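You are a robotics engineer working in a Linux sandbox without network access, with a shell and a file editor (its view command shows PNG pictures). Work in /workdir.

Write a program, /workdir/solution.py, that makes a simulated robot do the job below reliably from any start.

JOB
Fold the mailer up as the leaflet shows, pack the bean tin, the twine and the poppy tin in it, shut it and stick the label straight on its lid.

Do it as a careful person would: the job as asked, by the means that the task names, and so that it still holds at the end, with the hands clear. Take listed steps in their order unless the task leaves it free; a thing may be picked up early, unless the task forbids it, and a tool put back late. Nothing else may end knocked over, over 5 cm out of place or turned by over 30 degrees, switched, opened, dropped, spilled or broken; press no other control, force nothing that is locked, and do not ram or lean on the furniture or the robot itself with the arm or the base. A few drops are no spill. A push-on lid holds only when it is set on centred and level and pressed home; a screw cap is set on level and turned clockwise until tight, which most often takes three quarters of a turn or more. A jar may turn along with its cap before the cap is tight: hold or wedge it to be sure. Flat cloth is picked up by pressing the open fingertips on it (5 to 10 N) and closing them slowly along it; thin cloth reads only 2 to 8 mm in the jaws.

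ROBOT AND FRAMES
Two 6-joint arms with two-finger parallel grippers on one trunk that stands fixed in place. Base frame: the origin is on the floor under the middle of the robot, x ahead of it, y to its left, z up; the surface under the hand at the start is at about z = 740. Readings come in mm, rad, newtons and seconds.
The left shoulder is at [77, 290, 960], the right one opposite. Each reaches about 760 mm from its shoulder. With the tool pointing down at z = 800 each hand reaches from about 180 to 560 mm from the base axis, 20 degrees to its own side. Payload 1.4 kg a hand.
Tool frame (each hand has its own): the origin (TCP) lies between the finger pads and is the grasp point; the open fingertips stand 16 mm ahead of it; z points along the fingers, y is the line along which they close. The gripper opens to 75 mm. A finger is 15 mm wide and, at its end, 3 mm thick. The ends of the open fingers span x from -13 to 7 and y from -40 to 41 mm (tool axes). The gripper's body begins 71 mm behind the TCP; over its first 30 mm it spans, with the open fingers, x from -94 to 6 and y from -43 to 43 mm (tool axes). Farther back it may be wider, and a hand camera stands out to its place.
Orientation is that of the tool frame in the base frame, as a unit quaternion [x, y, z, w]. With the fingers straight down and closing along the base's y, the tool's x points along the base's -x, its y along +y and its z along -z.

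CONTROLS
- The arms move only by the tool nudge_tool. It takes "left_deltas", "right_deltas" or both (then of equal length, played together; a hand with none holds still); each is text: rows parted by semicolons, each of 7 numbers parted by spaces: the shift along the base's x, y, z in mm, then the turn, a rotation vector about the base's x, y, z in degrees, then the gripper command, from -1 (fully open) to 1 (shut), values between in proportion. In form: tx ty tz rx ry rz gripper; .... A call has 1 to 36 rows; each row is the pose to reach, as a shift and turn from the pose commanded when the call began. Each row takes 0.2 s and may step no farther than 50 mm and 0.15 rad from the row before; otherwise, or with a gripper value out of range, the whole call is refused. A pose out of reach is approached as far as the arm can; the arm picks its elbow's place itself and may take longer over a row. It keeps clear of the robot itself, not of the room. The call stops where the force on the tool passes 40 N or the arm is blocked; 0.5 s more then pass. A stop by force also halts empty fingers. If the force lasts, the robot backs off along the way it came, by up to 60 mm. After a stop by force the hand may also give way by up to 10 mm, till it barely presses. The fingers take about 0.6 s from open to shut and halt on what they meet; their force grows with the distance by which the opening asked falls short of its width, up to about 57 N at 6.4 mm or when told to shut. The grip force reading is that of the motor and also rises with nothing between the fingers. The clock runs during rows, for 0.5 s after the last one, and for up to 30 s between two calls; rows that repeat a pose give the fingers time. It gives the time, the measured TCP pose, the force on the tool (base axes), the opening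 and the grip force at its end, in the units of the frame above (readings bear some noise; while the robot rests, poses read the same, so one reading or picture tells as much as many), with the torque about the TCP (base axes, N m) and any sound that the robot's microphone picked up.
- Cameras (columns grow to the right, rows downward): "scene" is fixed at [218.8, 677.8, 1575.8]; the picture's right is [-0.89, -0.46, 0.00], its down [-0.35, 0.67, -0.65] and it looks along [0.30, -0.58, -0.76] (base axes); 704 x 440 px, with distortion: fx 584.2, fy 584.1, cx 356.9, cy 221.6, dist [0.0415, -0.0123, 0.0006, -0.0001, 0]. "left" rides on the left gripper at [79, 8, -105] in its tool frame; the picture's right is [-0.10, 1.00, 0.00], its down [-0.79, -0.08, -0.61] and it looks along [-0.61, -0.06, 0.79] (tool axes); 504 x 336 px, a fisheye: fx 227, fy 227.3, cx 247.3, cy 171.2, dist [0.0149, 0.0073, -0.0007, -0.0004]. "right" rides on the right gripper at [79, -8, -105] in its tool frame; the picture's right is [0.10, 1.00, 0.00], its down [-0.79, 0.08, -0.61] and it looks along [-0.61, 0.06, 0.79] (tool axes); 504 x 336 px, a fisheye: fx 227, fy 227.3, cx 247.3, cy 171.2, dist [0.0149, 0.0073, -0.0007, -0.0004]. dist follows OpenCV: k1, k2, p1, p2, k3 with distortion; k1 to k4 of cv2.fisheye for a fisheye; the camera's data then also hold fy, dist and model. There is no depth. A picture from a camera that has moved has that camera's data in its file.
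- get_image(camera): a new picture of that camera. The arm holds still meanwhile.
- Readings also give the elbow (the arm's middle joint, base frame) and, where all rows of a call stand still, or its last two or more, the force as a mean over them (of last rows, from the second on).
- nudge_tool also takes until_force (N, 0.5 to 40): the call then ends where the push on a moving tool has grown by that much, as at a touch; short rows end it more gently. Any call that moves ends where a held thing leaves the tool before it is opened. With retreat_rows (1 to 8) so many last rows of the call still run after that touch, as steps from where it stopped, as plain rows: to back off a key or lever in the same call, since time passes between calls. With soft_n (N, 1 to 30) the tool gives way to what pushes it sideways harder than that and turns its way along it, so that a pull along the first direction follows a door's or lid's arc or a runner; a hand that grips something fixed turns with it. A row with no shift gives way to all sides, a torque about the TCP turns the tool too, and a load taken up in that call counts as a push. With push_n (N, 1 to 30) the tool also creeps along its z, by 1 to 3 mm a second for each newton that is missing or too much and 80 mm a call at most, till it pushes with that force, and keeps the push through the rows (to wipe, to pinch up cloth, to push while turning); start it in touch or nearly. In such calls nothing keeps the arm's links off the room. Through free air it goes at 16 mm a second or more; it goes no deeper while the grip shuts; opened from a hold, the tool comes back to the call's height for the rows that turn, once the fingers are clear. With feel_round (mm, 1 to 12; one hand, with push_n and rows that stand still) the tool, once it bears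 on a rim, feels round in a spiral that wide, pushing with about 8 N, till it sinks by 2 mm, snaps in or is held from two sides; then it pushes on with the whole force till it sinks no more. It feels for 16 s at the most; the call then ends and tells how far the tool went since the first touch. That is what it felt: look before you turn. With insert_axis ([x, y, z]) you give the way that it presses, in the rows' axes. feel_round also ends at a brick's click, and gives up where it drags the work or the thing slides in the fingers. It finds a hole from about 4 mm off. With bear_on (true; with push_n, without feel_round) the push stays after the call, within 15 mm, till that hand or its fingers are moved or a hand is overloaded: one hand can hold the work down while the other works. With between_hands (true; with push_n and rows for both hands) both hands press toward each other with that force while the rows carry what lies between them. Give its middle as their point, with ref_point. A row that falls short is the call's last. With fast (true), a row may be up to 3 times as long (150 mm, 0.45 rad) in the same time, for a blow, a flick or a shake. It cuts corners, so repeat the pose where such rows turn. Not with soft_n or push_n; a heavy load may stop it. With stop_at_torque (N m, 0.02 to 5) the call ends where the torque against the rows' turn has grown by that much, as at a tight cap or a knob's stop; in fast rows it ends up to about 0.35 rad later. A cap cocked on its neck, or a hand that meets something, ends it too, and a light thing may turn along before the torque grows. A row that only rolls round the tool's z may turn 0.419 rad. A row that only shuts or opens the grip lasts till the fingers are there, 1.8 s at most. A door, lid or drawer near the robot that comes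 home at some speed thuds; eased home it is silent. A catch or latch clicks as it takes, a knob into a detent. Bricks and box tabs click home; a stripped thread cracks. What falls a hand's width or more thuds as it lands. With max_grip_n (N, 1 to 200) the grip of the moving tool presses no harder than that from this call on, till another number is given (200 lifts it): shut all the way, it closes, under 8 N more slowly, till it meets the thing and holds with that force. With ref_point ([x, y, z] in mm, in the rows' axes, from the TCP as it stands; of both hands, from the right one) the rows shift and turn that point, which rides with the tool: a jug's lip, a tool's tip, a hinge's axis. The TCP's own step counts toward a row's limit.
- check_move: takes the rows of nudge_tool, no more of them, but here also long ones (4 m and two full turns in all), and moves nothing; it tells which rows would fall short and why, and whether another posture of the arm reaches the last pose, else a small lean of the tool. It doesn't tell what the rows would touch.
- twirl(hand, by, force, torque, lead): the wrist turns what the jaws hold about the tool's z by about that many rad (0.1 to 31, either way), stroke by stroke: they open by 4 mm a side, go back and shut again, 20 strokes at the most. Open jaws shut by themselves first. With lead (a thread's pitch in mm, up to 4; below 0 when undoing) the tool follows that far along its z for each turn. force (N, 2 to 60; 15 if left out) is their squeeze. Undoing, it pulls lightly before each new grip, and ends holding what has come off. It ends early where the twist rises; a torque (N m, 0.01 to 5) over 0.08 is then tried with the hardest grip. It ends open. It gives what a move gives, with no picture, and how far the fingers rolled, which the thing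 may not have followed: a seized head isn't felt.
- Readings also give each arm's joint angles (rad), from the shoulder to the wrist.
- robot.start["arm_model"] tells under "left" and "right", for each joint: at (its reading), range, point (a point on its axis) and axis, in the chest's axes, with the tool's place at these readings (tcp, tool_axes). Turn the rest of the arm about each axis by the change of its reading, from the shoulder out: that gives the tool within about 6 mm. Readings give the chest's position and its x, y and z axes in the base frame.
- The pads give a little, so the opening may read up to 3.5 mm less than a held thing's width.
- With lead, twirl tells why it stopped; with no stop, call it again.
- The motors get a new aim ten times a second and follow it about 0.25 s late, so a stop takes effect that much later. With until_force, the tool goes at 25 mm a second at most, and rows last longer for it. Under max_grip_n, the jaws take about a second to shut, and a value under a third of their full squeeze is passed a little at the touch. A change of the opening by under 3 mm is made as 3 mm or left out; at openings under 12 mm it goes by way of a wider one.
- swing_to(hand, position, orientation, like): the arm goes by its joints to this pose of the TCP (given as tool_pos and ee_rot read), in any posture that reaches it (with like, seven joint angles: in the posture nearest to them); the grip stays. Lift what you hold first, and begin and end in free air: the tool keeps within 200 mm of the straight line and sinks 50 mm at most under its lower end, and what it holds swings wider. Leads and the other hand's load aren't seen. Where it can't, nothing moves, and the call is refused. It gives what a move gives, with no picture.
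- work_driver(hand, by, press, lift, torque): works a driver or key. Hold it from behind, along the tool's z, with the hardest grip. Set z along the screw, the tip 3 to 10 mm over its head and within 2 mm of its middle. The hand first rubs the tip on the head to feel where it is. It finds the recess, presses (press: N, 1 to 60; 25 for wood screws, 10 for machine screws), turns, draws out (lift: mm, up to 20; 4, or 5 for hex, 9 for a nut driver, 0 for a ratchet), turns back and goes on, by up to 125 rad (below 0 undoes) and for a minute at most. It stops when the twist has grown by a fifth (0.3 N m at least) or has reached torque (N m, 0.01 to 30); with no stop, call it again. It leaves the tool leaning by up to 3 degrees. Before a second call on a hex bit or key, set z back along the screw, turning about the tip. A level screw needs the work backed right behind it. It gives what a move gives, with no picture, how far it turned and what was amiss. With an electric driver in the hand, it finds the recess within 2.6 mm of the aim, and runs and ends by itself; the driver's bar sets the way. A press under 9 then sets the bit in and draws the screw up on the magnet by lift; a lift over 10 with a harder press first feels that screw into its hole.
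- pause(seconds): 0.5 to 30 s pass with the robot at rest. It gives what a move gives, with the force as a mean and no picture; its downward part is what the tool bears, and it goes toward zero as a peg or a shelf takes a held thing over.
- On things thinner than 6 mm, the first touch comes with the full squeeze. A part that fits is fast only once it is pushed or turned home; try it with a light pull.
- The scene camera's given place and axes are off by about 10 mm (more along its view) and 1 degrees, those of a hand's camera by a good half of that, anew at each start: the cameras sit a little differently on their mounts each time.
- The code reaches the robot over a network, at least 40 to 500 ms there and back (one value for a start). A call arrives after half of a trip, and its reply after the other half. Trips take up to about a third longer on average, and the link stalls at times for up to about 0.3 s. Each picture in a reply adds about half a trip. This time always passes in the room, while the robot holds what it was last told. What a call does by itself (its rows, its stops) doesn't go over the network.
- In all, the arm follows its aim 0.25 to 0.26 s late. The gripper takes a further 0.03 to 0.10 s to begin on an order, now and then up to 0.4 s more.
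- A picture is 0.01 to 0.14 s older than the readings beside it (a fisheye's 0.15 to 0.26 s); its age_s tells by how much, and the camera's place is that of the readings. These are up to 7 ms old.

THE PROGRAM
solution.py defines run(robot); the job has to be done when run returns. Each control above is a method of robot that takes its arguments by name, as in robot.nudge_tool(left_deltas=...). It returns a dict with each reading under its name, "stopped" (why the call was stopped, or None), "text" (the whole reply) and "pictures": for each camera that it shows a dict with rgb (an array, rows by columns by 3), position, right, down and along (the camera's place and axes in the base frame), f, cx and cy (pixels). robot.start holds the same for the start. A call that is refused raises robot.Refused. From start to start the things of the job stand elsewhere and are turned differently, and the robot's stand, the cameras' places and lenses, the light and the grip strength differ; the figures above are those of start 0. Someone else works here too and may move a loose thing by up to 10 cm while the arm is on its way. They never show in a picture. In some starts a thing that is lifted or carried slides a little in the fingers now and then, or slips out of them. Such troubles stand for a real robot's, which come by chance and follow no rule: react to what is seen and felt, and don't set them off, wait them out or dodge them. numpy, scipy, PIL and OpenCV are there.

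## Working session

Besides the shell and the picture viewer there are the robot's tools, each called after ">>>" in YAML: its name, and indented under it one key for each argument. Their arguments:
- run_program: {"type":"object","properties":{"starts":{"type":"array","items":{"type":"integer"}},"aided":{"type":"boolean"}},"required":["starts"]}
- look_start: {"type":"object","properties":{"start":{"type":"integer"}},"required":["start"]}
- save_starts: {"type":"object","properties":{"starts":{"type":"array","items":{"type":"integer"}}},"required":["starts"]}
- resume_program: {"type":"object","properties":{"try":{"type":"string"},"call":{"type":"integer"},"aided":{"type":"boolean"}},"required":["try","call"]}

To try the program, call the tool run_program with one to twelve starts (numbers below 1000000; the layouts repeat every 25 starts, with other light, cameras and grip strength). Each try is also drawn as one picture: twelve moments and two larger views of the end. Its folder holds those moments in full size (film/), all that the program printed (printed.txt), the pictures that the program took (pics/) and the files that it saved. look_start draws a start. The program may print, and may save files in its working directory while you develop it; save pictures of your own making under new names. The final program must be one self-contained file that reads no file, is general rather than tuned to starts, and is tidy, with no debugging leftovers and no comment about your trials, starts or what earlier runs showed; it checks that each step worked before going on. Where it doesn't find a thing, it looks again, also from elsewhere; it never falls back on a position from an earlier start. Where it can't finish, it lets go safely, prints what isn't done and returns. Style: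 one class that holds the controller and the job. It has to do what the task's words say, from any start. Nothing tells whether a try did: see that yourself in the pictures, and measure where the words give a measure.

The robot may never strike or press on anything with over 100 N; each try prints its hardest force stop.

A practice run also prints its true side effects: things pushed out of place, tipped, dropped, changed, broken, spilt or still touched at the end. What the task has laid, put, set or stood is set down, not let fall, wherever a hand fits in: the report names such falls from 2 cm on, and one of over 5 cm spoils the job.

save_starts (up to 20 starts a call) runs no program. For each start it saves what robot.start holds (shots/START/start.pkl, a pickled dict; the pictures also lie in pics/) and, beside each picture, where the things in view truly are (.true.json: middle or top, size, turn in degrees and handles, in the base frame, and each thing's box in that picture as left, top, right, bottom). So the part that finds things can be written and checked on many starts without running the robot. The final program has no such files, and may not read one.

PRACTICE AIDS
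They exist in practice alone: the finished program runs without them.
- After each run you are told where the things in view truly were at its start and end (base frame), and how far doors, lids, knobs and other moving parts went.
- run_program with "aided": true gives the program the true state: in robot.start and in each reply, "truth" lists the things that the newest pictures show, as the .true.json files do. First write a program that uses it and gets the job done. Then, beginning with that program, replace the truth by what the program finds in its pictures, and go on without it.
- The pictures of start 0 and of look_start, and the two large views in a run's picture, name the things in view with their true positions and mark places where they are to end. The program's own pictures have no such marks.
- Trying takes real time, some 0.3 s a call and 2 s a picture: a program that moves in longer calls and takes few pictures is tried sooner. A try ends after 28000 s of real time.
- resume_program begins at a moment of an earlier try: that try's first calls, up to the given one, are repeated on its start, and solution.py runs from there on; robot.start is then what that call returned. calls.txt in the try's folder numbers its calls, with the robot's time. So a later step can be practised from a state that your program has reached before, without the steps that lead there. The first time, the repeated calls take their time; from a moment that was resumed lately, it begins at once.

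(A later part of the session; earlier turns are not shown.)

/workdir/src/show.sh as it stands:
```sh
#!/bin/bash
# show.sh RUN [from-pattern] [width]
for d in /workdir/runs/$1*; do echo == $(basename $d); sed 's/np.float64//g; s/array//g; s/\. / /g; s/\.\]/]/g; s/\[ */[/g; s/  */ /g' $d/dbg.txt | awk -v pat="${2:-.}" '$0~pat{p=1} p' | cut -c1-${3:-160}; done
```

>>> run_program:
  starts: [0,5]
  aided: true

```text
start 0: the program ran to its end; ended at 362 s after 172 calls; force stops 0; side effects: none; picture: runs/070_start0/film.png
truly, at the start (base frame, mm): mailer middle [453.0, 92.0, 741.0], turned -62.0 degrees; bean tin middle [424.0, -198.0, 748.0], turned 145.0 degrees; mailer inside top [456.0, 94.0, 743.0], turned -62.0 degrees; twine middle [483.0, -294.0, 749.0], turned -147.0 degrees; poppy tin middle [308.0, -147.0, 748.0], turned -114.0 degrees; label middle [602.0, 398.0, 815.0], turned -117.0 degrees; mailer left front ear middle [309.0, 154.0, 741.0], turned to -0.0 degrees (shut 90.0, open 0.0); mailer front wall middle [367.0, 46.0, 741.0], turned to 0.0 degrees (shut 90.0, open 0.0); mailer left outer wall middle [389.0, 211.0, 741.0], turned to 0.0 degrees (shut 90.0, open 0.0); mailer left wall top middle [370.0, 246.0, 741.0], turned to 0.0 degrees (shut 90.0, open 0.0); mailer left inner wall middle [351.0, 281.0, 741.0], turned to 0.0 degrees (shut 90.0, open 0.0); mailer left back ear middle [480.0, 246.0, 741.0], turned to 0.0 degrees (shut 90.0, open 0.0); mailer right front ear middle [426.0, -62.0, 741.0], turned to -0.0 degrees (shut 90.0, open 0.0); mailer back wall middle [539.0, 139.0, 741.0], turned to -0.0 degrees (shut 90.0, open 0.0); mailer right outer wall middle [517.0, -27.0, 741.0], turned to 0.0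 degrees (shut 90.0, open 0.0); mailer right wall top middle [536.0, -62.0, 741.0], turned to 0.0 degrees (shut 90.0, open 0.0)
truly, at the end (base frame, mm): mailer middle [382.0, 9.0, 742.0], turned -88.0 degrees; bean tin middle [555.0, -282.0, 748.0], turned -178.0 degrees; mailer inside top [386.0, 9.0, 743.0], turned -88.0 degrees; twine middle [473.0, -355.0, 749.0], turned -147.0 degrees; poppy tin middle [560.0, -356.0, 748.0], turned 180.0 degrees; label middle [602.0, 398.0, 815.0], turned -117.0 degrees; mailer back wall middle [480.0, 13.0, 741.0], turned to 0.0 degrees (shut 90.0, open 0.0); mailer left back ear middle [473.0, 135.0, 742.0], turned to 0.0 degrees (shut 90.0, open 0.0); mailer left lid wing middle [571.0, 131.0, 742.0], turned to 0.0 degrees (shut 90.0, open 0.0); mailer lid middle [576.0, 17.0, 742.0], turned to 0.0 degrees (shut 90.0, open 0.0); mailer left outer wall middle [376.0, 144.0, 741.0], turned to -0.0 degrees (shut 90.0, open 0.0); mailer left wall top middle [374.0, 183.0, 741.0], turned to 0.0 degrees (shut 90.0, open 0.0); mailer right back ear middle [483.0, -110.0, 742.0], turned to 0.0 degrees (shut 90.0, open 0.0); mailer left inner wall middle [373.0, 223.0, 742.0], turned to 0.0 degrees (shut 90.0, open 0.0); mailer tuck flap middle [668.0, 20.0, 742.0], turned to 0.0 degrees (shut 90.0, open 0.0); mailer right lid wing middle [581.0, -98.0, 742.0], turned to 0.0 degrees (shut 90.0, open 0.0)
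truly, parts that move: mailer left front ear turns from 90 (shut) to 0 (open) degrees: -0 at the start, -0 to -0 on the way, 0 at the end; mailer front wall turns from 90 (shut) to 0 (open) degrees: 0 at the start, 0 to 0.1 on the way, 0 at the end; mailer left outer wall turns from 90 (shut) to 0 (open) degrees: 0 at the start, 0 to 0 on the way, -0 at the end; mailer left wall top turns from 90 (shut) to 0 (open) degrees: 0 at the start, 0 to 0 on the way, 0 at the end; mailer left inner wall turns from 90 (shut) to 0 (open) degrees: 0 at the start, 0 to 0 on the way, 0 at the end; mailer left back ear turns from 90 (shut) to 0 (open) degrees: 0 at the start, 0 to 0 on the way, 0 at the end; mailer right front ear turns from 90 (shut) to 0 (open) degrees: -0 at the start, -0 to -0 on the way, 0 at the end; mailer back wall turns from 90 (shut) to 0 (open) degrees: -0 at the start, -0.1 to -0 on the way, 0 at the end
Stopped: the left hand cannot reach [478.  76. 905.]. Not done: making room, breaking the creases, the back wall, the front wall, the ears, squaring the walls, the right wall, the left wall.
The left hand could not withdraw: the left hand cannot reach [478.  76. 896.]

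start 5: the program ran to its end; ended at 96 s after 47 calls; force stops 0; side effects: none; picture: runs/070_start5/film.png
truly, at the start (base frame, mm): mailer middle [338.0, 90.0, 741.0], turned -72.0 degrees; bean tin middle [409.0, -267.0, 748.0], turned -84.0 degrees; mailer inside top [342.0, 91.0, 743.0], turned -72.0 degrees; twine middle [505.0, -284.0, 749.0], turned -120.0 degrees; poppy tin middle [306.0, -339.0, 748.0], turned 155.0 degrees; label middle [563.0, 354.0, 815.0], turned -117.0 degrees; mailer right inner wall middle [404.0, -114.0, 741.0], turned to 0.0 degrees (shut 90.0, open 0.0); mailer front wall middle [245.0, 59.0, 741.0], turned to 0.0 degrees (shut 90.0, open 0.0); mailer right wall top middle [392.0, -77.0, 741.0], turned to 0.0 degrees (shut 90.0, open 0.0); mailer left outer wall middle [296.0, 218.0, 741.0], turned to 0.0 degrees (shut 90.0, open 0.0); mailer back wall middle [431.0, 120.0, 741.0], turned to -0.0 degrees (shut 90.0, open 0.0); mailer left front ear middle [208.0, 176.0, 741.0], turned to -0.0 degrees (shut 90.0, open 0.0); mailer right outer wall middle [380.0, -39.0, 741.0], turned to 0.0 degrees (shut 90.0, open 0.0); mailer right front ear middle [284.0, -57.0, 741.0], turned to -0.0 degrees (shut 90.0, open 0.0); mailer left back ear middle [392.0, 236.0, 741.0], turned to 0.0 degrees (shut 90.0, open 0.0); mailer left wall top middle [284.0, 256.0, 741.0], turned to 0.0 degrees (shut 90.0, open 0.0)
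truly, at the end (base frame, mm): mailer middle [338.0, 90.0, 741.0], turned -72.0 degrees; bean tin middle [409.0, -267.0, 748.0], turned -84.0 degrees; mailer inside top [342.0, 91.0, 743.0], turned -72.0 degrees; twine middle [505.0, -284.0, 749.0], turned -120.0 degrees; poppy tin middle [306.0, -339.0, 748.0], turned 155.0 degrees; label middle [563.0, 354.0, 815.0], turned -117.0 degrees; mailer front wall middle [245.0, 59.0, 741.0], turned to 0.0 degrees (shut 90.0, open 0.0); mailer right front ear middle [284.0, -57.0, 741.0], turned to -0.0 degrees (shut 90.0, open 0.0); mailer left front ear middle [208.0, 176.0, 741.0], turned to -0.0 degrees (shut 90.0, open 0.0); mailer right outer wall middle [380.0, -39.0, 741.0], turned to 0.0 degrees (shut 90.0, open 0.0); mailer left outer wall middle [296.0, 218.0, 741.0], turned to 0.0 degrees (shut 90.0, open 0.0); mailer right wall top middle [392.0, -77.0, 741.0], turned to 0.0 degrees (shut 90.0, open 0.0); mailer back wall middle [431.0, 120.0, 741.0], turned to -0.0 degrees (shut 90.0, open 0.0); mailer left wall top middle [284.0, 256.0, 741.0], turned to 0.0 degrees (shut 90.0, open 0.0); mailer right back ear middle [468.0, 3.0, 741.0], turned to 0.0 degrees (shut 90.0, open 0.0); mailer right inner wall middle [404.0, -114.0, 741.0], turned to 0.0 degrees (shut 90.0, open 0.0)
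truly, parts that move: mailer right inner wall turns from 90 (shut) to 0 (open) degrees: 0 at the start, 0 to 0 on the way, 0 at the end; mailer front wall turns from 90 (shut) to 0 (open) degrees: 0 at the start, 0 to 0 on the way, 0 at the end; mailer right wall top turns from 90 (shut) to 0 (open) degrees: 0 at the start, 0 to 0 on the way, 0 at the end; mailer left outer wall turns from 90 (shut) to 0 (open) degrees: 0 at the start, 0 to 0 on the way, 0 at the end; mailer back wall turns from 90 (shut) to 0 (open) degrees: -0 at the start, -0 to -0 on the way, -0 at the end; mailer left front ear turns from 90 (shut) to 0 (open) degrees: -0 at the start, -0 to -0 on the way, -0 at the end; mailer right outer wall turns from 90 (shut) to 0 (open) degrees: 0 at the start, 0 to 0 on the way, 0 at the end; mailer right front ear turns from 90 (shut) to 0 (open) degrees: -0 at the start, -0 to -0 on the way, -0 at the end
Stopped: the right hand cannot reach [ 520. -350. 1010.]. Not done: making room, breaking the creases, the back wall, the front wall, the ears, squaring the walls, the right wall, the left wall.
```

```bash
cd /workdir; src/show.sh 070 'MARK prepare' 150
```

```text
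== 070_start0
== 070_start5
```

```bash
cd /workdir; ls src dev; wc -l src/*.py
```

```text
dev:
box.py
cal_004_start1_left.pkl
cal_004_start1_right.pkl
chk.py
core.py
ctl.py
d1.py
dry.py
e10.py
e11.py
e12.py
e13.py
e14.py
e15.py
e2.py
e3.py
e4.py
e5.py
e6.py
e7.py
e8.py
e9.py
fit_004_start1.pkl
fits.pkl
flat.py
geo.py
hz.py
kin.py
m.sh
mk.sh
mosaic.npy
ops.py
p1.py
plan.py
sheet.py
t1.py
t10.py
t11.py
t12.py
t13.py
t14.py
t2.py
t3.py
t4.py
t5.py
t6.py
t7.py
t8.py
t9.py
zoom.py

src:
hooks.py
job.py
mk.sh
off.py
p1_math.py
p2_vision.py
p3_control.py
p3a_tables.py
p4_see.py
p5_goods.py
p6_fold.py
p9_end.py
show.sh
   114 src/hooks.py
  1619 src/job.py
     7 src/off.py
   283 src/p1_math.py
   309 src/p2_vision.py
   247 src/p3_control.py
    24 src/p3a_tables.py
   214 src/p4_see.py
   162 src/p5_goods.py
   350 src/p6_fold.py
    30 src/p9_end.py
  3359 total
```

```bash
cd /workdir/src; cat p1_math.py p3a_tables.py
```

```text
"""Fold the mailer, pack the bean tin, the twine and the poppy tin, shut it and label it.

Lengths are in mm, forces in N, joint angles in rad, all other angles in degrees.
The arms are soft and sit some degrees off their readings, so they are first calibrated
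on the flat mailer; the mailer itself is followed by fitting a folding model to pictures.
"""
from types import SimpleNamespace as Record

import cv2
import numpy as np
from scipy.spatial.transform import Rotation

HANDS = ('left', 'right')
SIDE = {'left': 1, 'right': -1}
OTHER = {'left': 'right', 'right': 'left'}
TABLE = 740.
UP = np.array([0, 0, 1.])
NO_PUSH = (0, 0, 0)


# ---------------------------------------------------------------- rotations

def unit(vector):
    return np.asarray(vector, float) / (np.linalg.norm(vector) + 1e-12)


def rotation(vector):
    """Matrix of a rotation vector (rad)."""
    return cv2.Rodrigues(np.asarray(vector, float))[0]


def rotvec(matrix):
    return Rotation.from_matrix(matrix).as_rotvec()


def about(axis, degrees):
    return rotation(np.asarray(axis, float) * np.radians(degrees))


def yawed(degrees):
    return about(UP, degrees)


def pitched(degrees):
    """Swings a tool that points down so that it points ahead by this much."""
    return about((0, -1, 0), degrees)


def heading(vector):
    return np.degrees(np.arctan2(vector[1], vector[0]))


def wrapped(degrees, period=360):
    return (degrees + period / 2) % period - period / 2


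def level(degrees):
    """Level unit vector with this heading."""
    return yawed(degrees)[:, 0]


def leaning(lean):
    """Tool axes for (ahead, inward, roll) of a left hand that points down; a matrix stays as it is."""
    if np.ndim(lean) == 2:
        return lean
    ahead, inward, roll = lean
    return about((-inward, -ahead, 0), 1) @ yawed(roll) @ np.diag([-1., 1, -1])


# ---------------------------------------------------------------- arms

JOINT_LOW = np.array([-2.583, -1.536, 0.035, -1.536, 0.035, -2.059])
JOINT_HIGH = np.array([3.019, 2.059, 3.054, 1.536, 3.107, 2.059])
JOINT_MIDDLE = np.array([0, 0.5, 1.5, 1, 1.57, 0])
STIFFNESS = np.array([80, 80, 80, 10, 10, 10.])             # N m / rad
FRICTION_LAG = np.array([9, 29, 20, 18, 17, 18]) * 1e-3     # by which a moving joint trails
FRICTION_BIAS = np.array([0, -4, -2, 0, 0, 0]) * 1e-3
LINK_MASSES = np.array([1.47, 0.98, 0.47, 0.40, 0.7])
UPPER_ARM, FOREARM, WRIST_LINK = 264., np.array([245, 0, 60.]), 74.
FLANGE_TO_TOOL = np.array([[0, 0, 1.], [0, 1, 0], [-1, 0, 0]])
WRIST_TO_TCP = np.array([44, 0, 166.4])
TIP = np.array([-3, 0, 16.])                                # between the fingertips, in tool axes
FULL_GAP = 75.
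HAND_CORNERS = np.array([(x, y, z) for xs, half, zs in (((-10, 4), 41, (16,)), ((-94, 7), 60, (-62, -72)),
                                                        ((-94, 6), 43, (-101,)), ((71, 101), 21, (-99, -127)))
                         for x in xs for y in (-half, half) for z in zs], float)
TRUNK_FRONT, TRUNK_TOP = 170, 868

# An arm's errors: joint offsets, camera place and turn, sag, backlash by motion and by load,
# place and turn of the arm's foot, joint scales. These are their likely sizes.
ERROR_SIZES = np.r_[[.03] * 6, [4] * 3, [.01] * 3, [.005] * 3, .02, .05, .05, [.01] * 12,
                    [5] * 3, [.012] * 3, [.01] * 6]


def shoulder(hand):
    return np.array([60.2, 300. * SIDE[hand], 960])


def chain(hand, joints):
    """Place and axes of the tool, then a point on each joint's axis and the axes themselves."""
    side = SIDE[hand]
    trunk = rotation(-side * joints[0] * UP)
    across = trunk[:, 1]
    upper, fore, wrist = (rotation(across * angle) @ trunk for angle in np.cumsum(joints[1:4] - [0, np.pi / 2, 0]))
    points = np.cumsum([shoulder(hand), 20 * trunk[:, 0], UPPER_ARM * upper[:, 2], fore @ FOREARM,
                        WRIST_LINK * wrist[:, 0], np.zeros(3)], axis=0)
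    flange = wrist @ rotation(side * (joints[4] - np.pi / 2) * UP)
    turn = flange @ rotation([-side * joints[5], 0, 0]) @ FLANGE_TO_TOOL
    axes = np.array([-side * UP, across, across, across, side * wrist[:, 2], -side * flange[:, 0]])
    return points[5] + turn @ WRIST_TO_TCP, turn, points, axes


def forward(hand, joints):
    return chain(hand, joints)[:2]


def inverse(hand, place, turn):
    """Joint angles for a tool pose, and their margin to the limits (below 0: out of reach)."""
    side = SIDE[hand]
    wrist = place - turn @ WRIST_TO_TCP - shoulder(hand)
    yaw = np.arctan2(wrist[1], wrist[0])
    local = rotation(-yaw * UP) @ turn
    swing = np.arcsin(np.clip(local[1, 2], -1, 1))
    pitch = np.arctan2(-local[2, 2], local[0, 2])
    rest = (rotation([0, pitch, 0]) @ rotation(swing * UP)).T @ local @ FLANGE_TO_TOOL.T
    out = np.hypot(wrist[0], wrist[1]) - 20 - WRIST_LINK * np.cos(pitch)
    high = wrist[2] + WRIST_LINK * np.sin(pitch)
    fore, span = np.linalg.norm(FOREARM), np.hypot(out, high)
    bend = np.arccos(np.clip((span ** 2 - UPPER_ARM ** 2 - fore ** 2) / (2 * UPPER_ARM * fore), -1, 1))
    lift = np.arctan2(out, high) - np.arctan2(fore * np.sin(bend), UPPER_ARM + fore * np.cos(bend))
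    elbow = bend + np.arctan2(FOREARM[2], FOREARM[0])
    joints = np.array([-side * yaw, lift, elbow, pitch - lift - elbow + np.pi / 2, np.pi / 2 + side * swing,
                       -side * np.arctan2(rest[2, 1], rest[1, 1])])
    return joints, min((joints - JOINT_LOW).min(), (JOINT_HIGH - joints).min(), (UPPER_ARM + fore - span) / 100)


def reach_margin(hand, tip, turn):
    return inverse(hand, tip - turn @ TIP, turn)[1]


def reaching(hand, tips, roll=0):
    """The least pitch, and the tool axes, with which the fingertips reach all these places."""
    for pitch in range(10, 72, 4):
        turn = yawed(heading(tips[0] - shoulder(hand))) @ leaning((pitch, 0, roll))
        if min(reach_margin(hand, tip, turn) for tip in tips) > 0.1:
            break
    return pitch, turn


def tip_jacobian(hand, joints):
    """Motion of the fingertips (m) and turn of the tool for each joint, 6 by 6."""
    place, turn, points, axes = chain(hand, joints)
    return np.hstack([np.cross(axes, (place + turn @ TIP - points) / 1000), axes])


def gravity_torques(hand, joints):
    _, turn, points, axes = chain(hand, joints)
    masses = np.vstack([(points[1:4] + points[2:5]) / 2, points[4] + turn @ [0, 0, 20], points[4] + turn @ [5, 0, 80]])
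    moments = np.array([LINK_MASSES[k:] @ (masses[k:] - points[k + 1]) for k in range(5)]) / 1000
    return np.r_[0, -9.81 * (axes[1:, 0] * moments[:, 1] - axes[1:, 1] * moments[:, 0])]


def true_pose(hand, errors, joints, motion):
    """Where the fingertips really are at these joint readings, reached in the directions `motion`."""
    load = gravity_torques(hand, joints)
    place, turn = forward(hand, joints + errors[:6] + errors[12:18] * load + errors[18:24] * motion
                          + errors[24:30] * np.tanh(load / 0.1) + errors[36:] * (joints - JOINT_MIDDLE))
    foot, tilt = shoulder(hand), rotation(errors[33:36])
    return tilt @ (place + turn @ TIP - foot) + foot + errors[30:33], tilt @ turn


def hand_camera(hand, errors, tip, turn):
    """Place and axes of a hand's camera."""
    along = unit([-0.607, -0.0615 * SIDE[hand], 0.792])
    down = unit(np.cross(along, [-0.1 * SIDE[hand], 0.995, 0]))
    axes = np.column_stack([np.cross(down, along), down, along])
    return tip + turn @ ([79, 8 * SIDE[hand], -105] + errors[6:9] - TIP), turn @ rotation(errors[9:12]) @ axes


def clear_of_trunk(place, turn):
    """The nearest pose ahead in which the hand is off the robot's trunk."""
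    corners = place + HAND_CORNERS @ turn.T
    inside = np.minimum(TRUNK_FRONT - corners[:, 0], TRUNK_TOP - corners[:, 2])
    return place + [max(0, inside.max()), 0, 0], turn


def between(start, end, count):
    """Poses on the straight way from one pose to another, the last included."""
    swing = rotvec(end[1] @ start[1].T)
    return [(start[0] + (end[0] - start[0]) * k / count, rotation(swing * k / count) @ start[1])
            for k in range(1, count + 1)]


def strides(start, end, shift, turn):
    """How many steps of this shift (mm) and turn (rad) lie between two poses."""
    return max(np.linalg.norm(end[0] - start[0]) / shift, np.linalg.norm(rotvec(end[1] @ start[1].T)) / turn)


# ---------------------------------------------------------------- the mailer

CARD = 3.
WALL_X, WALL_Y, WALL_HEIGHT = 61.3, 98.9, 73.
LID_X, TUCK_X, INNER_Y, STRIP_END = 134.2, 253.7, 178.5, 249.


def oblong(x0, x1, y0, y1):
    return [(x0, y0), (x1, y0), (x1, y1), (x0, y1)]


def mailer_panels():
    """Name -> parent, point on the crease, crease axis, outline in the flat blank (x to the lid, y left).

    The base itself may rock about its back crease.
    """
    def both(half):
        return half + [(x, -y) for x, y in half[::-1]]

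    ear = [(65, 95.2), (65, 150), (67.5, 153.3), (118, 153), (131, 128), (133, 95.2)]
    panels = {
        'base': (None, (WALL_X, 0), (0, 1), oblong(-WALL_X, WALL_X, -WALL_Y, WALL_Y)),
        'front': ('base', (-WALL_X, 0), (0, 1),
                  both([(-WALL_X, 95.2), (-134.3, 95.2), (-134.3, 10.6), (-126.8, 7.3), (-123.8, 0.1)])),
        'back': ('base', (WALL_X, 0), (0, -1), oblong(WALL_X, LID_X, -95.2, 95.2)),
        'lid': ('back', (LID_X, 0), (0, -1), oblong(LID_X, TUCK_X, -87.2, 87.2)),
        'tuck': ('lid', (TUCK_X, 0), (0, -1), both([(TUCK_X, 83), (305, 82.3), (315.5, 78), (319.7, 68)]))}
    sides = {
        'front_ear': ('front', 95.2, [(-x, y) for x, y in ear]),
        'back_ear': ('back', 95.2, ear),
        'wing': ('lid', 87.2, [(137, 87.2), (143, 110), (160, 132.5), (187, 150.6), (223, 150.6), (245, 87.2)]),
        'outer': ('base', WALL_Y, oblong(-62, 62, WALL_Y, 171.8)),
        'top': ('outer', 171.8, oblong(-58.7, 58.7, 171.8, INNER_Y)),
        'inner': ('top', INNER_Y, [(-58.5, INNER_Y), (58.5, INNER_Y), (56, STRIP_END), (-56, STRIP_END)])}
    for hand, side in SIDE.items():
        for name, (parent, crease, outline) in sides.items():
            panels[f'{hand} {name}'] = (f'{hand} {parent}' if parent in sides else parent, (0, side * crease),
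                                        (side, 0), [(x, side * y) for x, y in outline])
    return panels


PANELS = mailer_panels()
PARTS = list(PANELS)
PARENTS = [None if parent is None else PARTS.index(parent) for parent, *_ in PANELS.values()]
CREASE_POINTS = np.array([(*point, 0.) for _, point, _, _ in PANELS.values()])
CREASE_AXES = np.array([(*axis, 0.) for _, _, axis, _ in PANELS.values()])
# A state of the mailer is an array: its place, two small tilts, its yaw, then each crease's angle.
SLOT = {name: k for k, name in enumerate(['x', 'y', 'z', 'roll', 'pitch', 'yaw'] + PARTS)}


def flat_state(x, y, yaw):
    return np.r_[x, y, TABLE + CARD / 2, 0, 0, yaw, np.zeros(len(PARTS))]


def panel_frames(state):
    """For each panel, the turn and shift that take points of the flat blank to the room."""
    root = yawed(state[5]) @ about((state[3], state[4], 0), 1), state[:3]
    frames = []
    for parent, point, axis, angle in zip(PARENTS, CREASE_POINTS, CREASE_AXES, state[6:]):
        turn, shift = root if parent is None else frames[parent]
        fold = about(axis, angle)
        frames.append((turn @ fold, shift + turn @ (point - fold @ point)))
    return np.array([turn for turn, _ in frames]), np.array([shift for _, shift in frames])


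def panel(name, **angles):
    """Turn and shift of a middle or left panel in the mailer's own frame, folded by the named angles."""
    state = np.zeros(len(SLOT))
    for crease, angle in angles.items():
        state[SLOT.get(crease) or SLOT['left ' + crease]] = angle
    turns, shifts = panel_frames(state)
    k = PARTS.index(name if name in PANELS else 'left ' + name)
    return turns[k], shifts[k]


def on_panel(name, point, **angles):
    turn, shift = panel(name, **angles)
    return turn @ point + shift


def panel_outlines(state):
    return [np.array([(x, y, 0) for x, y in outline]) @ turn.T + shift
            for (*_, outline), turn, shift in zip(PANELS.values(), *panel_frames(state))]


# ---------------------------------------------------------------- paths of the fingertips

# What the right hand passes low over, beside the blank.
HAND_ROOM = [(-140, 0), (-140, -185), (-65, -185), (-65, -292), (65, -292), (65, -200), (420, -175), (420, 0)]
# Back wall: (angle, distance behind the card, lean), then (angle, radius, distance, lean, push, drag to the crease).
BACK_SWEEP = ((20, 27, (30, 65, 0)), (40, 25, (25, 68, 10)), (60, 20, (15, 68, 15)), (80, 16, (10, 62, 10)),
              (100, 13, (8, 50, 0)), (120, 7, (0, 35, 0)))
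BACK_PRESS = ((130, 170, 7, (-5, 25, 0), 1, 1), (135, 120, 6, (-6, 22, 0), 1.4, 1.4), (136, 80, 6, (-6, 22, 0), 2.2, 2.2),
              (138, 58, 5, (-6, 22, 0), 3, 2), (152, 58, 4, (-3, 18, 0), 5), (165, 58, 3, (0, 12, 0), 7),
              (172, 58, 2, (0, 12, 0), 10))
BACK_RELEASE = ((165, 58, 3, (0, 12, 0), 2), (138, 70, 8, (-6, 22, 0), 0), (120, 130, 10, (-8, 35, 0), 0),
                (100, 200, 16, (5, 50, 0), 0), (80, 230, 25, (10, 55, 0), 0))
# Ears: (angle, distance behind the card, lean).
EAR_SWEEP = {'front': ((0, 6, (20, 15, -90)), (30, 9, (20, 30, -90)), (60, 11, (12, 40, -85)), (90, 10, (8, 42, -80)),
                       (120, 9, (6, 42, -80)), (145, 8, (5, 38, -80)), (160, 8, (5, 30, -80))),
             'back': ((0, 10, (0, 45, 10)), (30, 8, (0, 47, 25)), (60, 7, (10, 45, 35)), (90, 6, (20, 45, 40)),
                      (120, 4, (25, 48, 40)), (145, 5, (30, 45, 40)), (160, 5, (35, 42, 40)))}
# Side walls: (outer, top and inner crease, radius on the inner wall, lean, gap, push, drag).
ROLL_X = -12
ROLL_PATH = ((65, 5, 28, 15, 55, 30, 0.5, 0), (88, 8, 30, 15, 55, 60, 1, 0), (90, 20, 32, 15, 55, 70, 4),
             (90, 40, 34, 15, 55, 70, 5), (90, 60, 36, 17, 55, 70, 5), (90, 78, 40, 23, 48, 65, 4),
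             (90, 84, 55, 31, 32, 48, 3), (90, 88, 70, 39, 14, 33, 2), (90, 88, 82, 45, 3, 22, 1))
```

```bash
cd /workdir/src; cat p3_control.py
```

```text
# ---------------------------------------------------------------- the controller and the job

def step(at=None, lean=None, **more):
    """A waypoint in the mailer's frame, with y outward on the moving hand's side; see MailerJob.waypoint."""
    return dict(at=at, lean=lean, **more)


def wait(rows):
    return step(rows=rows)


# Stances (fingertips, lean) from which a hand's camera sees the mailer.
LOW_VIEW = (-15, 175, 170), (8, 8, -75)
HIGH_VIEW = (-30, 205, 235), (8, 28, -75)
FRONT_VIEW = (-70, 150, 235), (15, 15, -40)
# Places of the fingertips that leave the scene camera's view free.
ASIDE = {'left': np.array([235, 50, 985.]), 'right': np.array([240, -500, 985.])}
UNKNOWNS = {'left': np.arange(42), 'right': np.arange(42, 84), 'scene': np.arange(84, 90)}


class MailerJob:
    def __init__(self, robot):
        self.robot = robot
        self.reading = robot.start
        self.random = np.random.default_rng(1)
        self.casts = {}
        self.clicks = 0
        self.sights = []
        self.guess = np.zeros(90)
        self.guess_size = np.r_[ERROR_SIZES, ERROR_SIZES, [15] * 3, [0.025] * 3]
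        self.calibration = self.guess.copy()
        self.state = flat_state(0, 0, 0)
        self.things = {}
        self.arms = {}
        for hand in HANDS:
            self.arms[hand] = Record(lag=FRICTION_LAG, bias=FRICTION_BIAS, trails=[], lean=(0, 0, 0), gap=FULL_GAP,
                                     astray=True, extra=np.zeros(3))
            self.take_over(hand)

    # ------------------------------------------------------------ readings

    def read_pose(self, hand):
        return (np.array(self.reading[hand + '_tool_pos'], float),
                Rotation.from_quat(self.reading[hand + '_ee_rot']).as_matrix())

    def read_joints(self, hand):
        """The joint angles, and for each the way it last moved (it trails its command)."""
        joints = inverse(hand, *self.read_pose(hand))[0]
        return joints, np.tanh((inverse(hand, *self.arms[hand].sent)[0] - joints) / 0.008)

    def errors(self, hand):
        return self.calibration[UNKNOWNS[hand]]

    def pose(self, hand):
        """Where the fingertips are, and the tool's axes."""
        return true_pose(hand, self.errors(hand), *self.read_joints(hand))

    def opening(self, hand):
        return self.reading[hand + '_opening']

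    def take_over(self, hand):
        """Go on from where the arm stands."""
        arm = self.arms[hand]
        arm.sent = self.read_pose(hand)
        arm.joints, arm.motion, arm.load = self.read_joints(hand)[0], np.zeros(6), np.zeros(6)
        arm.goal = self.pose(hand)

    def anchor(self, hand, turned=False):
        """Make the place where the fingertips have come to rest their goal."""
        arm = self.arms[hand]
        tip, turn = self.pose(hand)
        arm.goal = tip, turn if turned else arm.goal[1]
        arm.joints = self.solve(hand, *arm.goal, arm.motion)

    # ------------------------------------------------------------ moving

    def solve(self, hand, tip, turn, motion):
        """Joint readings at which the fingertips really have this pose."""
        aim, aim_turn = tip - turn @ TIP, turn
        for _ in range(3):
            got, got_turn = true_pose(hand, self.errors(hand), inverse(hand, aim, aim_turn)[0], motion)
            aim, aim_turn = aim + (tip - turn @ TIP) - (got - got_turn @ TIP), turn @ got_turn.T @ aim_turn
        joints, margin = inverse(hand, aim, aim_turn)
        if margin < -0.2:
            raise RuntimeError(f'the {hand} hand cannot reach {np.round(tip)}')
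        return joints

    def play(self, hand, plan, **options):
        """Run through (joints, gap, load), commanding ahead by the joints' friction and by their give under the load."""
        arm, rows = self.arms[hand], []
        last = arm.sent
        for joints, gap, load in plan:
            arm.motion = np.clip(arm.motion + (joints - arm.joints) / 0.002, -1, 1)
            arm.joints, arm.gap, arm.load = joints, gap, load
            ahead = joints + arm.bias + arm.motion * arm.lag + tip_jacobian(hand, joints) @ load / STIFFNESS
            pose = clear_of_trunk(*forward(hand, np.clip(ahead, JOINT_LOW + 0.01, JOINT_HIGH - 0.01)))
            rows += [(*part, 1 - 2 * gap / FULL_GAP) for part in between(last, pose, int(strides(last, pose, 48, 0.145)) + 1)]
            last = pose
        for first in range(0, len(rows), 36):
            batch = rows[first:first + 36]
            deltas = ';'.join(' '.join(f'{value:.2f}' for value in (
                *(place - arm.sent[0]), *np.degrees(rotvec(turn @ arm.sent[1].T)), grip)) for place, turn, grip in batch)
            self.reading = self.robot.nudge_tool(**{hand + '_deltas': deltas}, **options)
            self.clicks += self.reading['text'].count('click')
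            arm.sent = batch[-1][:2]
            if self.reading['stopped'] or 'out of reach' in self.reading['text']:
                arm.astray = not self.reading['stopped']
                self.take_over(hand)
                return False
        return True

    def glide(self, hand, *waypoints, **options):
        """Straight lines through waypoints in the room.

        Each may give: tip, turn, gap, load (force and torque to press with), pace (mm a row) and least rows.
        """
        arm, plan = self.arms[hand], []
        pose, gap, load, joints, motion = arm.goal, arm.gap, arm.load, arm.joints, arm.motion
        for point in waypoints:
            goal = np.array(point.get('tip', pose[0]), float), point.get('turn', pose[1])
            gap, new_load = point.get('gap', gap), np.r_[point.get('load', load), 0, 0, 0][:6]
            count = max(int(strides(pose, goal, point.get('pace', 10), 0.1)) + 1, point.get('rows', 1))
            for k, part in enumerate(between(pose, goal, count), 1):
                before, joints = joints, self.solve(hand, *part, motion)
                motion = np.clip(motion + (joints - before) / 0.002, -1, 1)
                plan.append((joints, gap, load + (new_load - load) * k / count))
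            pose, load = goal, new_load
        arm.goal = pose
        return self.play(hand, plan, **options)

    def sweep(self, hand, joints, gap=None):
        """Through free air, evenly in all joints."""
        arm = self.arms[hand]
        poses = [forward(hand, part) for part in np.linspace(arm.joints, joints, 11)]
        count = int(10 * max(strides(a, b, 40, 0.12) for a, b in zip(poses, poses[1:]))) + 1
        arm.goal = true_pose(hand, self.errors(hand), joints, np.zeros(6))
        return self.play(hand, [(part, arm.gap if gap is None else gap, np.zeros(6))
                                for part in [*np.linspace(arm.joints, joints, count + 1)[1:], joints]])

    def swing(self, hand, place, turn):
        """Let the robot itself plan the way; this also makes its commanded pose known."""
        like = np.insert(inverse(hand, place, turn)[0], 2, 0)
        self.reading = self.robot.swing_to(hand=hand, position=place.tolist(), like=like.tolist(),
                                           orientation=Rotation.from_matrix(turn).as_quat().tolist())
        self.take_over(hand)
        if not self.reading['stopped']:
            self.arms[hand].sent = place, turn
        self.arms[hand].astray = False

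    def travel(self, hand, tip, turn, gap=None):
        if self.arms[hand].astray:
            place, turn = self.read_pose(hand)
            self.swing(hand, place + (25 if place[2] < 940 else -25) * UP, turn)
        return self.sweep(hand, self.solve(hand, np.asarray(tip, float), turn, np.zeros(6)), gap)

    def slide(self, hand, end, turn, press):
        """Draw what the fingertips are on along the table, pushing harder for as long as they lag."""
        way, push = unit(end - self.arms[hand].goal[0]), 0.35 * press
        self.glide(hand, dict(load=-press * UP, rows=3))
        for _ in range(4):
            self.glide(hand, dict(load=push * way - press * UP), dict(tip=end, turn=turn, pace=12), {})
            lag = (end - self.pose(hand)[0]) @ way
            if lag < 6:
                break
            push += min(2, 0.07 * lag)
        self.anchor(hand)

    def go_aside(self, hand):
        self.travel(hand, ASIDE[hand], yawed(heading(ASIDE[hand] - shoulder(hand))) @ leaning((0, 0, 0)))

    # ------------------------------------------------------------ moving about the mailer

    def site(self, hand):
        """Origin and axes of the mailer's frame; for the right hand it is mirrored."""
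        return np.r_[self.state[:2], TABLE + CARD / 2], yawed(self.state[5]) * [1, SIDE[hand], 1]

    def waypoint(self, hand, at=None, lean=None, push=None, twist=NO_PUSH, finger=0, **more):
        """A step as a waypoint in the room.

        `at` is where the middle of the fingertips is to be, or with `finger`, the point
        that far along the closing line; `push` and `twist` are what the hand presses with.
        """
        arm, side = self.arms[hand], SIDE[hand]
        origin, axes = self.site(hand)
        if lean is not None:
            arm.lean = lean
        more['turn'] = axes @ leaning(arm.lean) * [1, side, 1]
        if at is not None:
            more['tip'] = origin + axes @ at - more['turn'][:, 1] * side * finger
        if push is not None:
            more['load'] = np.r_[axes @ push, side * axes @ twist]
        return more

    def move(self, hand, *steps, **options):
        return self.glide(hand, *(self.waypoint(hand, **one) for one in steps), **options)

    def fly(self, hand, at, lean, gap=None, finger=0):
        point = self.waypoint(hand, at, lean, finger=finger)
        return self.travel(hand, point['tip'], point['turn'], gap)

    def insist(self, hand, one):
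        """A step with the extra push (4 N at most) that the lag in the steps before has asked for."""
        arm = self.arms[hand]
        point = self.waypoint(hand, **one)
        point['load'] = point['load'] + np.r_[arm.extra, 0, 0, 0]
        self.glide(hand, point, {})
        slopes = tip_jacobian(hand, arm.joints)[:, :3]
        give = 1000 * slopes.T @ (slopes / STIFFNESS[:, None]) + 1.5 * np.eye(3)
        lag = arm.goal[0] - self.pose(hand)[0]
        extra = arm.extra + 0.7 * np.linalg.solve(give, unit(lag) * max(0, np.linalg.norm(lag) - 2))
        arm.extra = unit(extra) * min(4, np.linalg.norm(extra))

    def where(self, hand):
        """The fingertips in the mailer's frame."""
        origin, axes = self.site(hand)
        return axes.T @ (self.pose(hand)[0] - origin)

    def rise(self, hand, height):
        """Stop pressing and go straight up."""
        tip = self.arms[hand].goal[0]
        self.glide(hand, dict(load=NO_PUSH), dict(tip=[*tip[:2], max(tip[2], TABLE + height)], pace=25))

    def hold_down(self, hand, at, lean, force, gap, height):
        self.fly(hand, (*at, height), lean, gap)
        self.move(hand, step((*at, 12), pace=20), step((*at, 3), pace=4), step(push=(0, 0, -force), rows=3))

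    def pinch_wall(self, hand, at, lean, force):
        """Take a standing wall from above and press the mailer on the table by it."""
        self.fly(hand, (*at[:2], 115), lean, 35)
        self.move(hand, step(at, pace=12), step(gap=0, rows=5), max_grip_n=30)
        self.anchor(hand)
        self.move(hand, step(push=(0, 0, -force), rows=3))

    def let_go(self, hand):
        self.move(hand, step(push=NO_PUSH, rows=2), step(gap=35, rows=3), max_grip_n=200)
        self.rise(hand, 125)
        self.fly(hand, *HIGH_VIEW)

    def until(self, what, done, act, tries=3):
        """Act till `done` holds."""
        for attempt in range(tries):
            if done():
                return
            act(attempt)
        if not done():
            raise RuntimeError(what)
```

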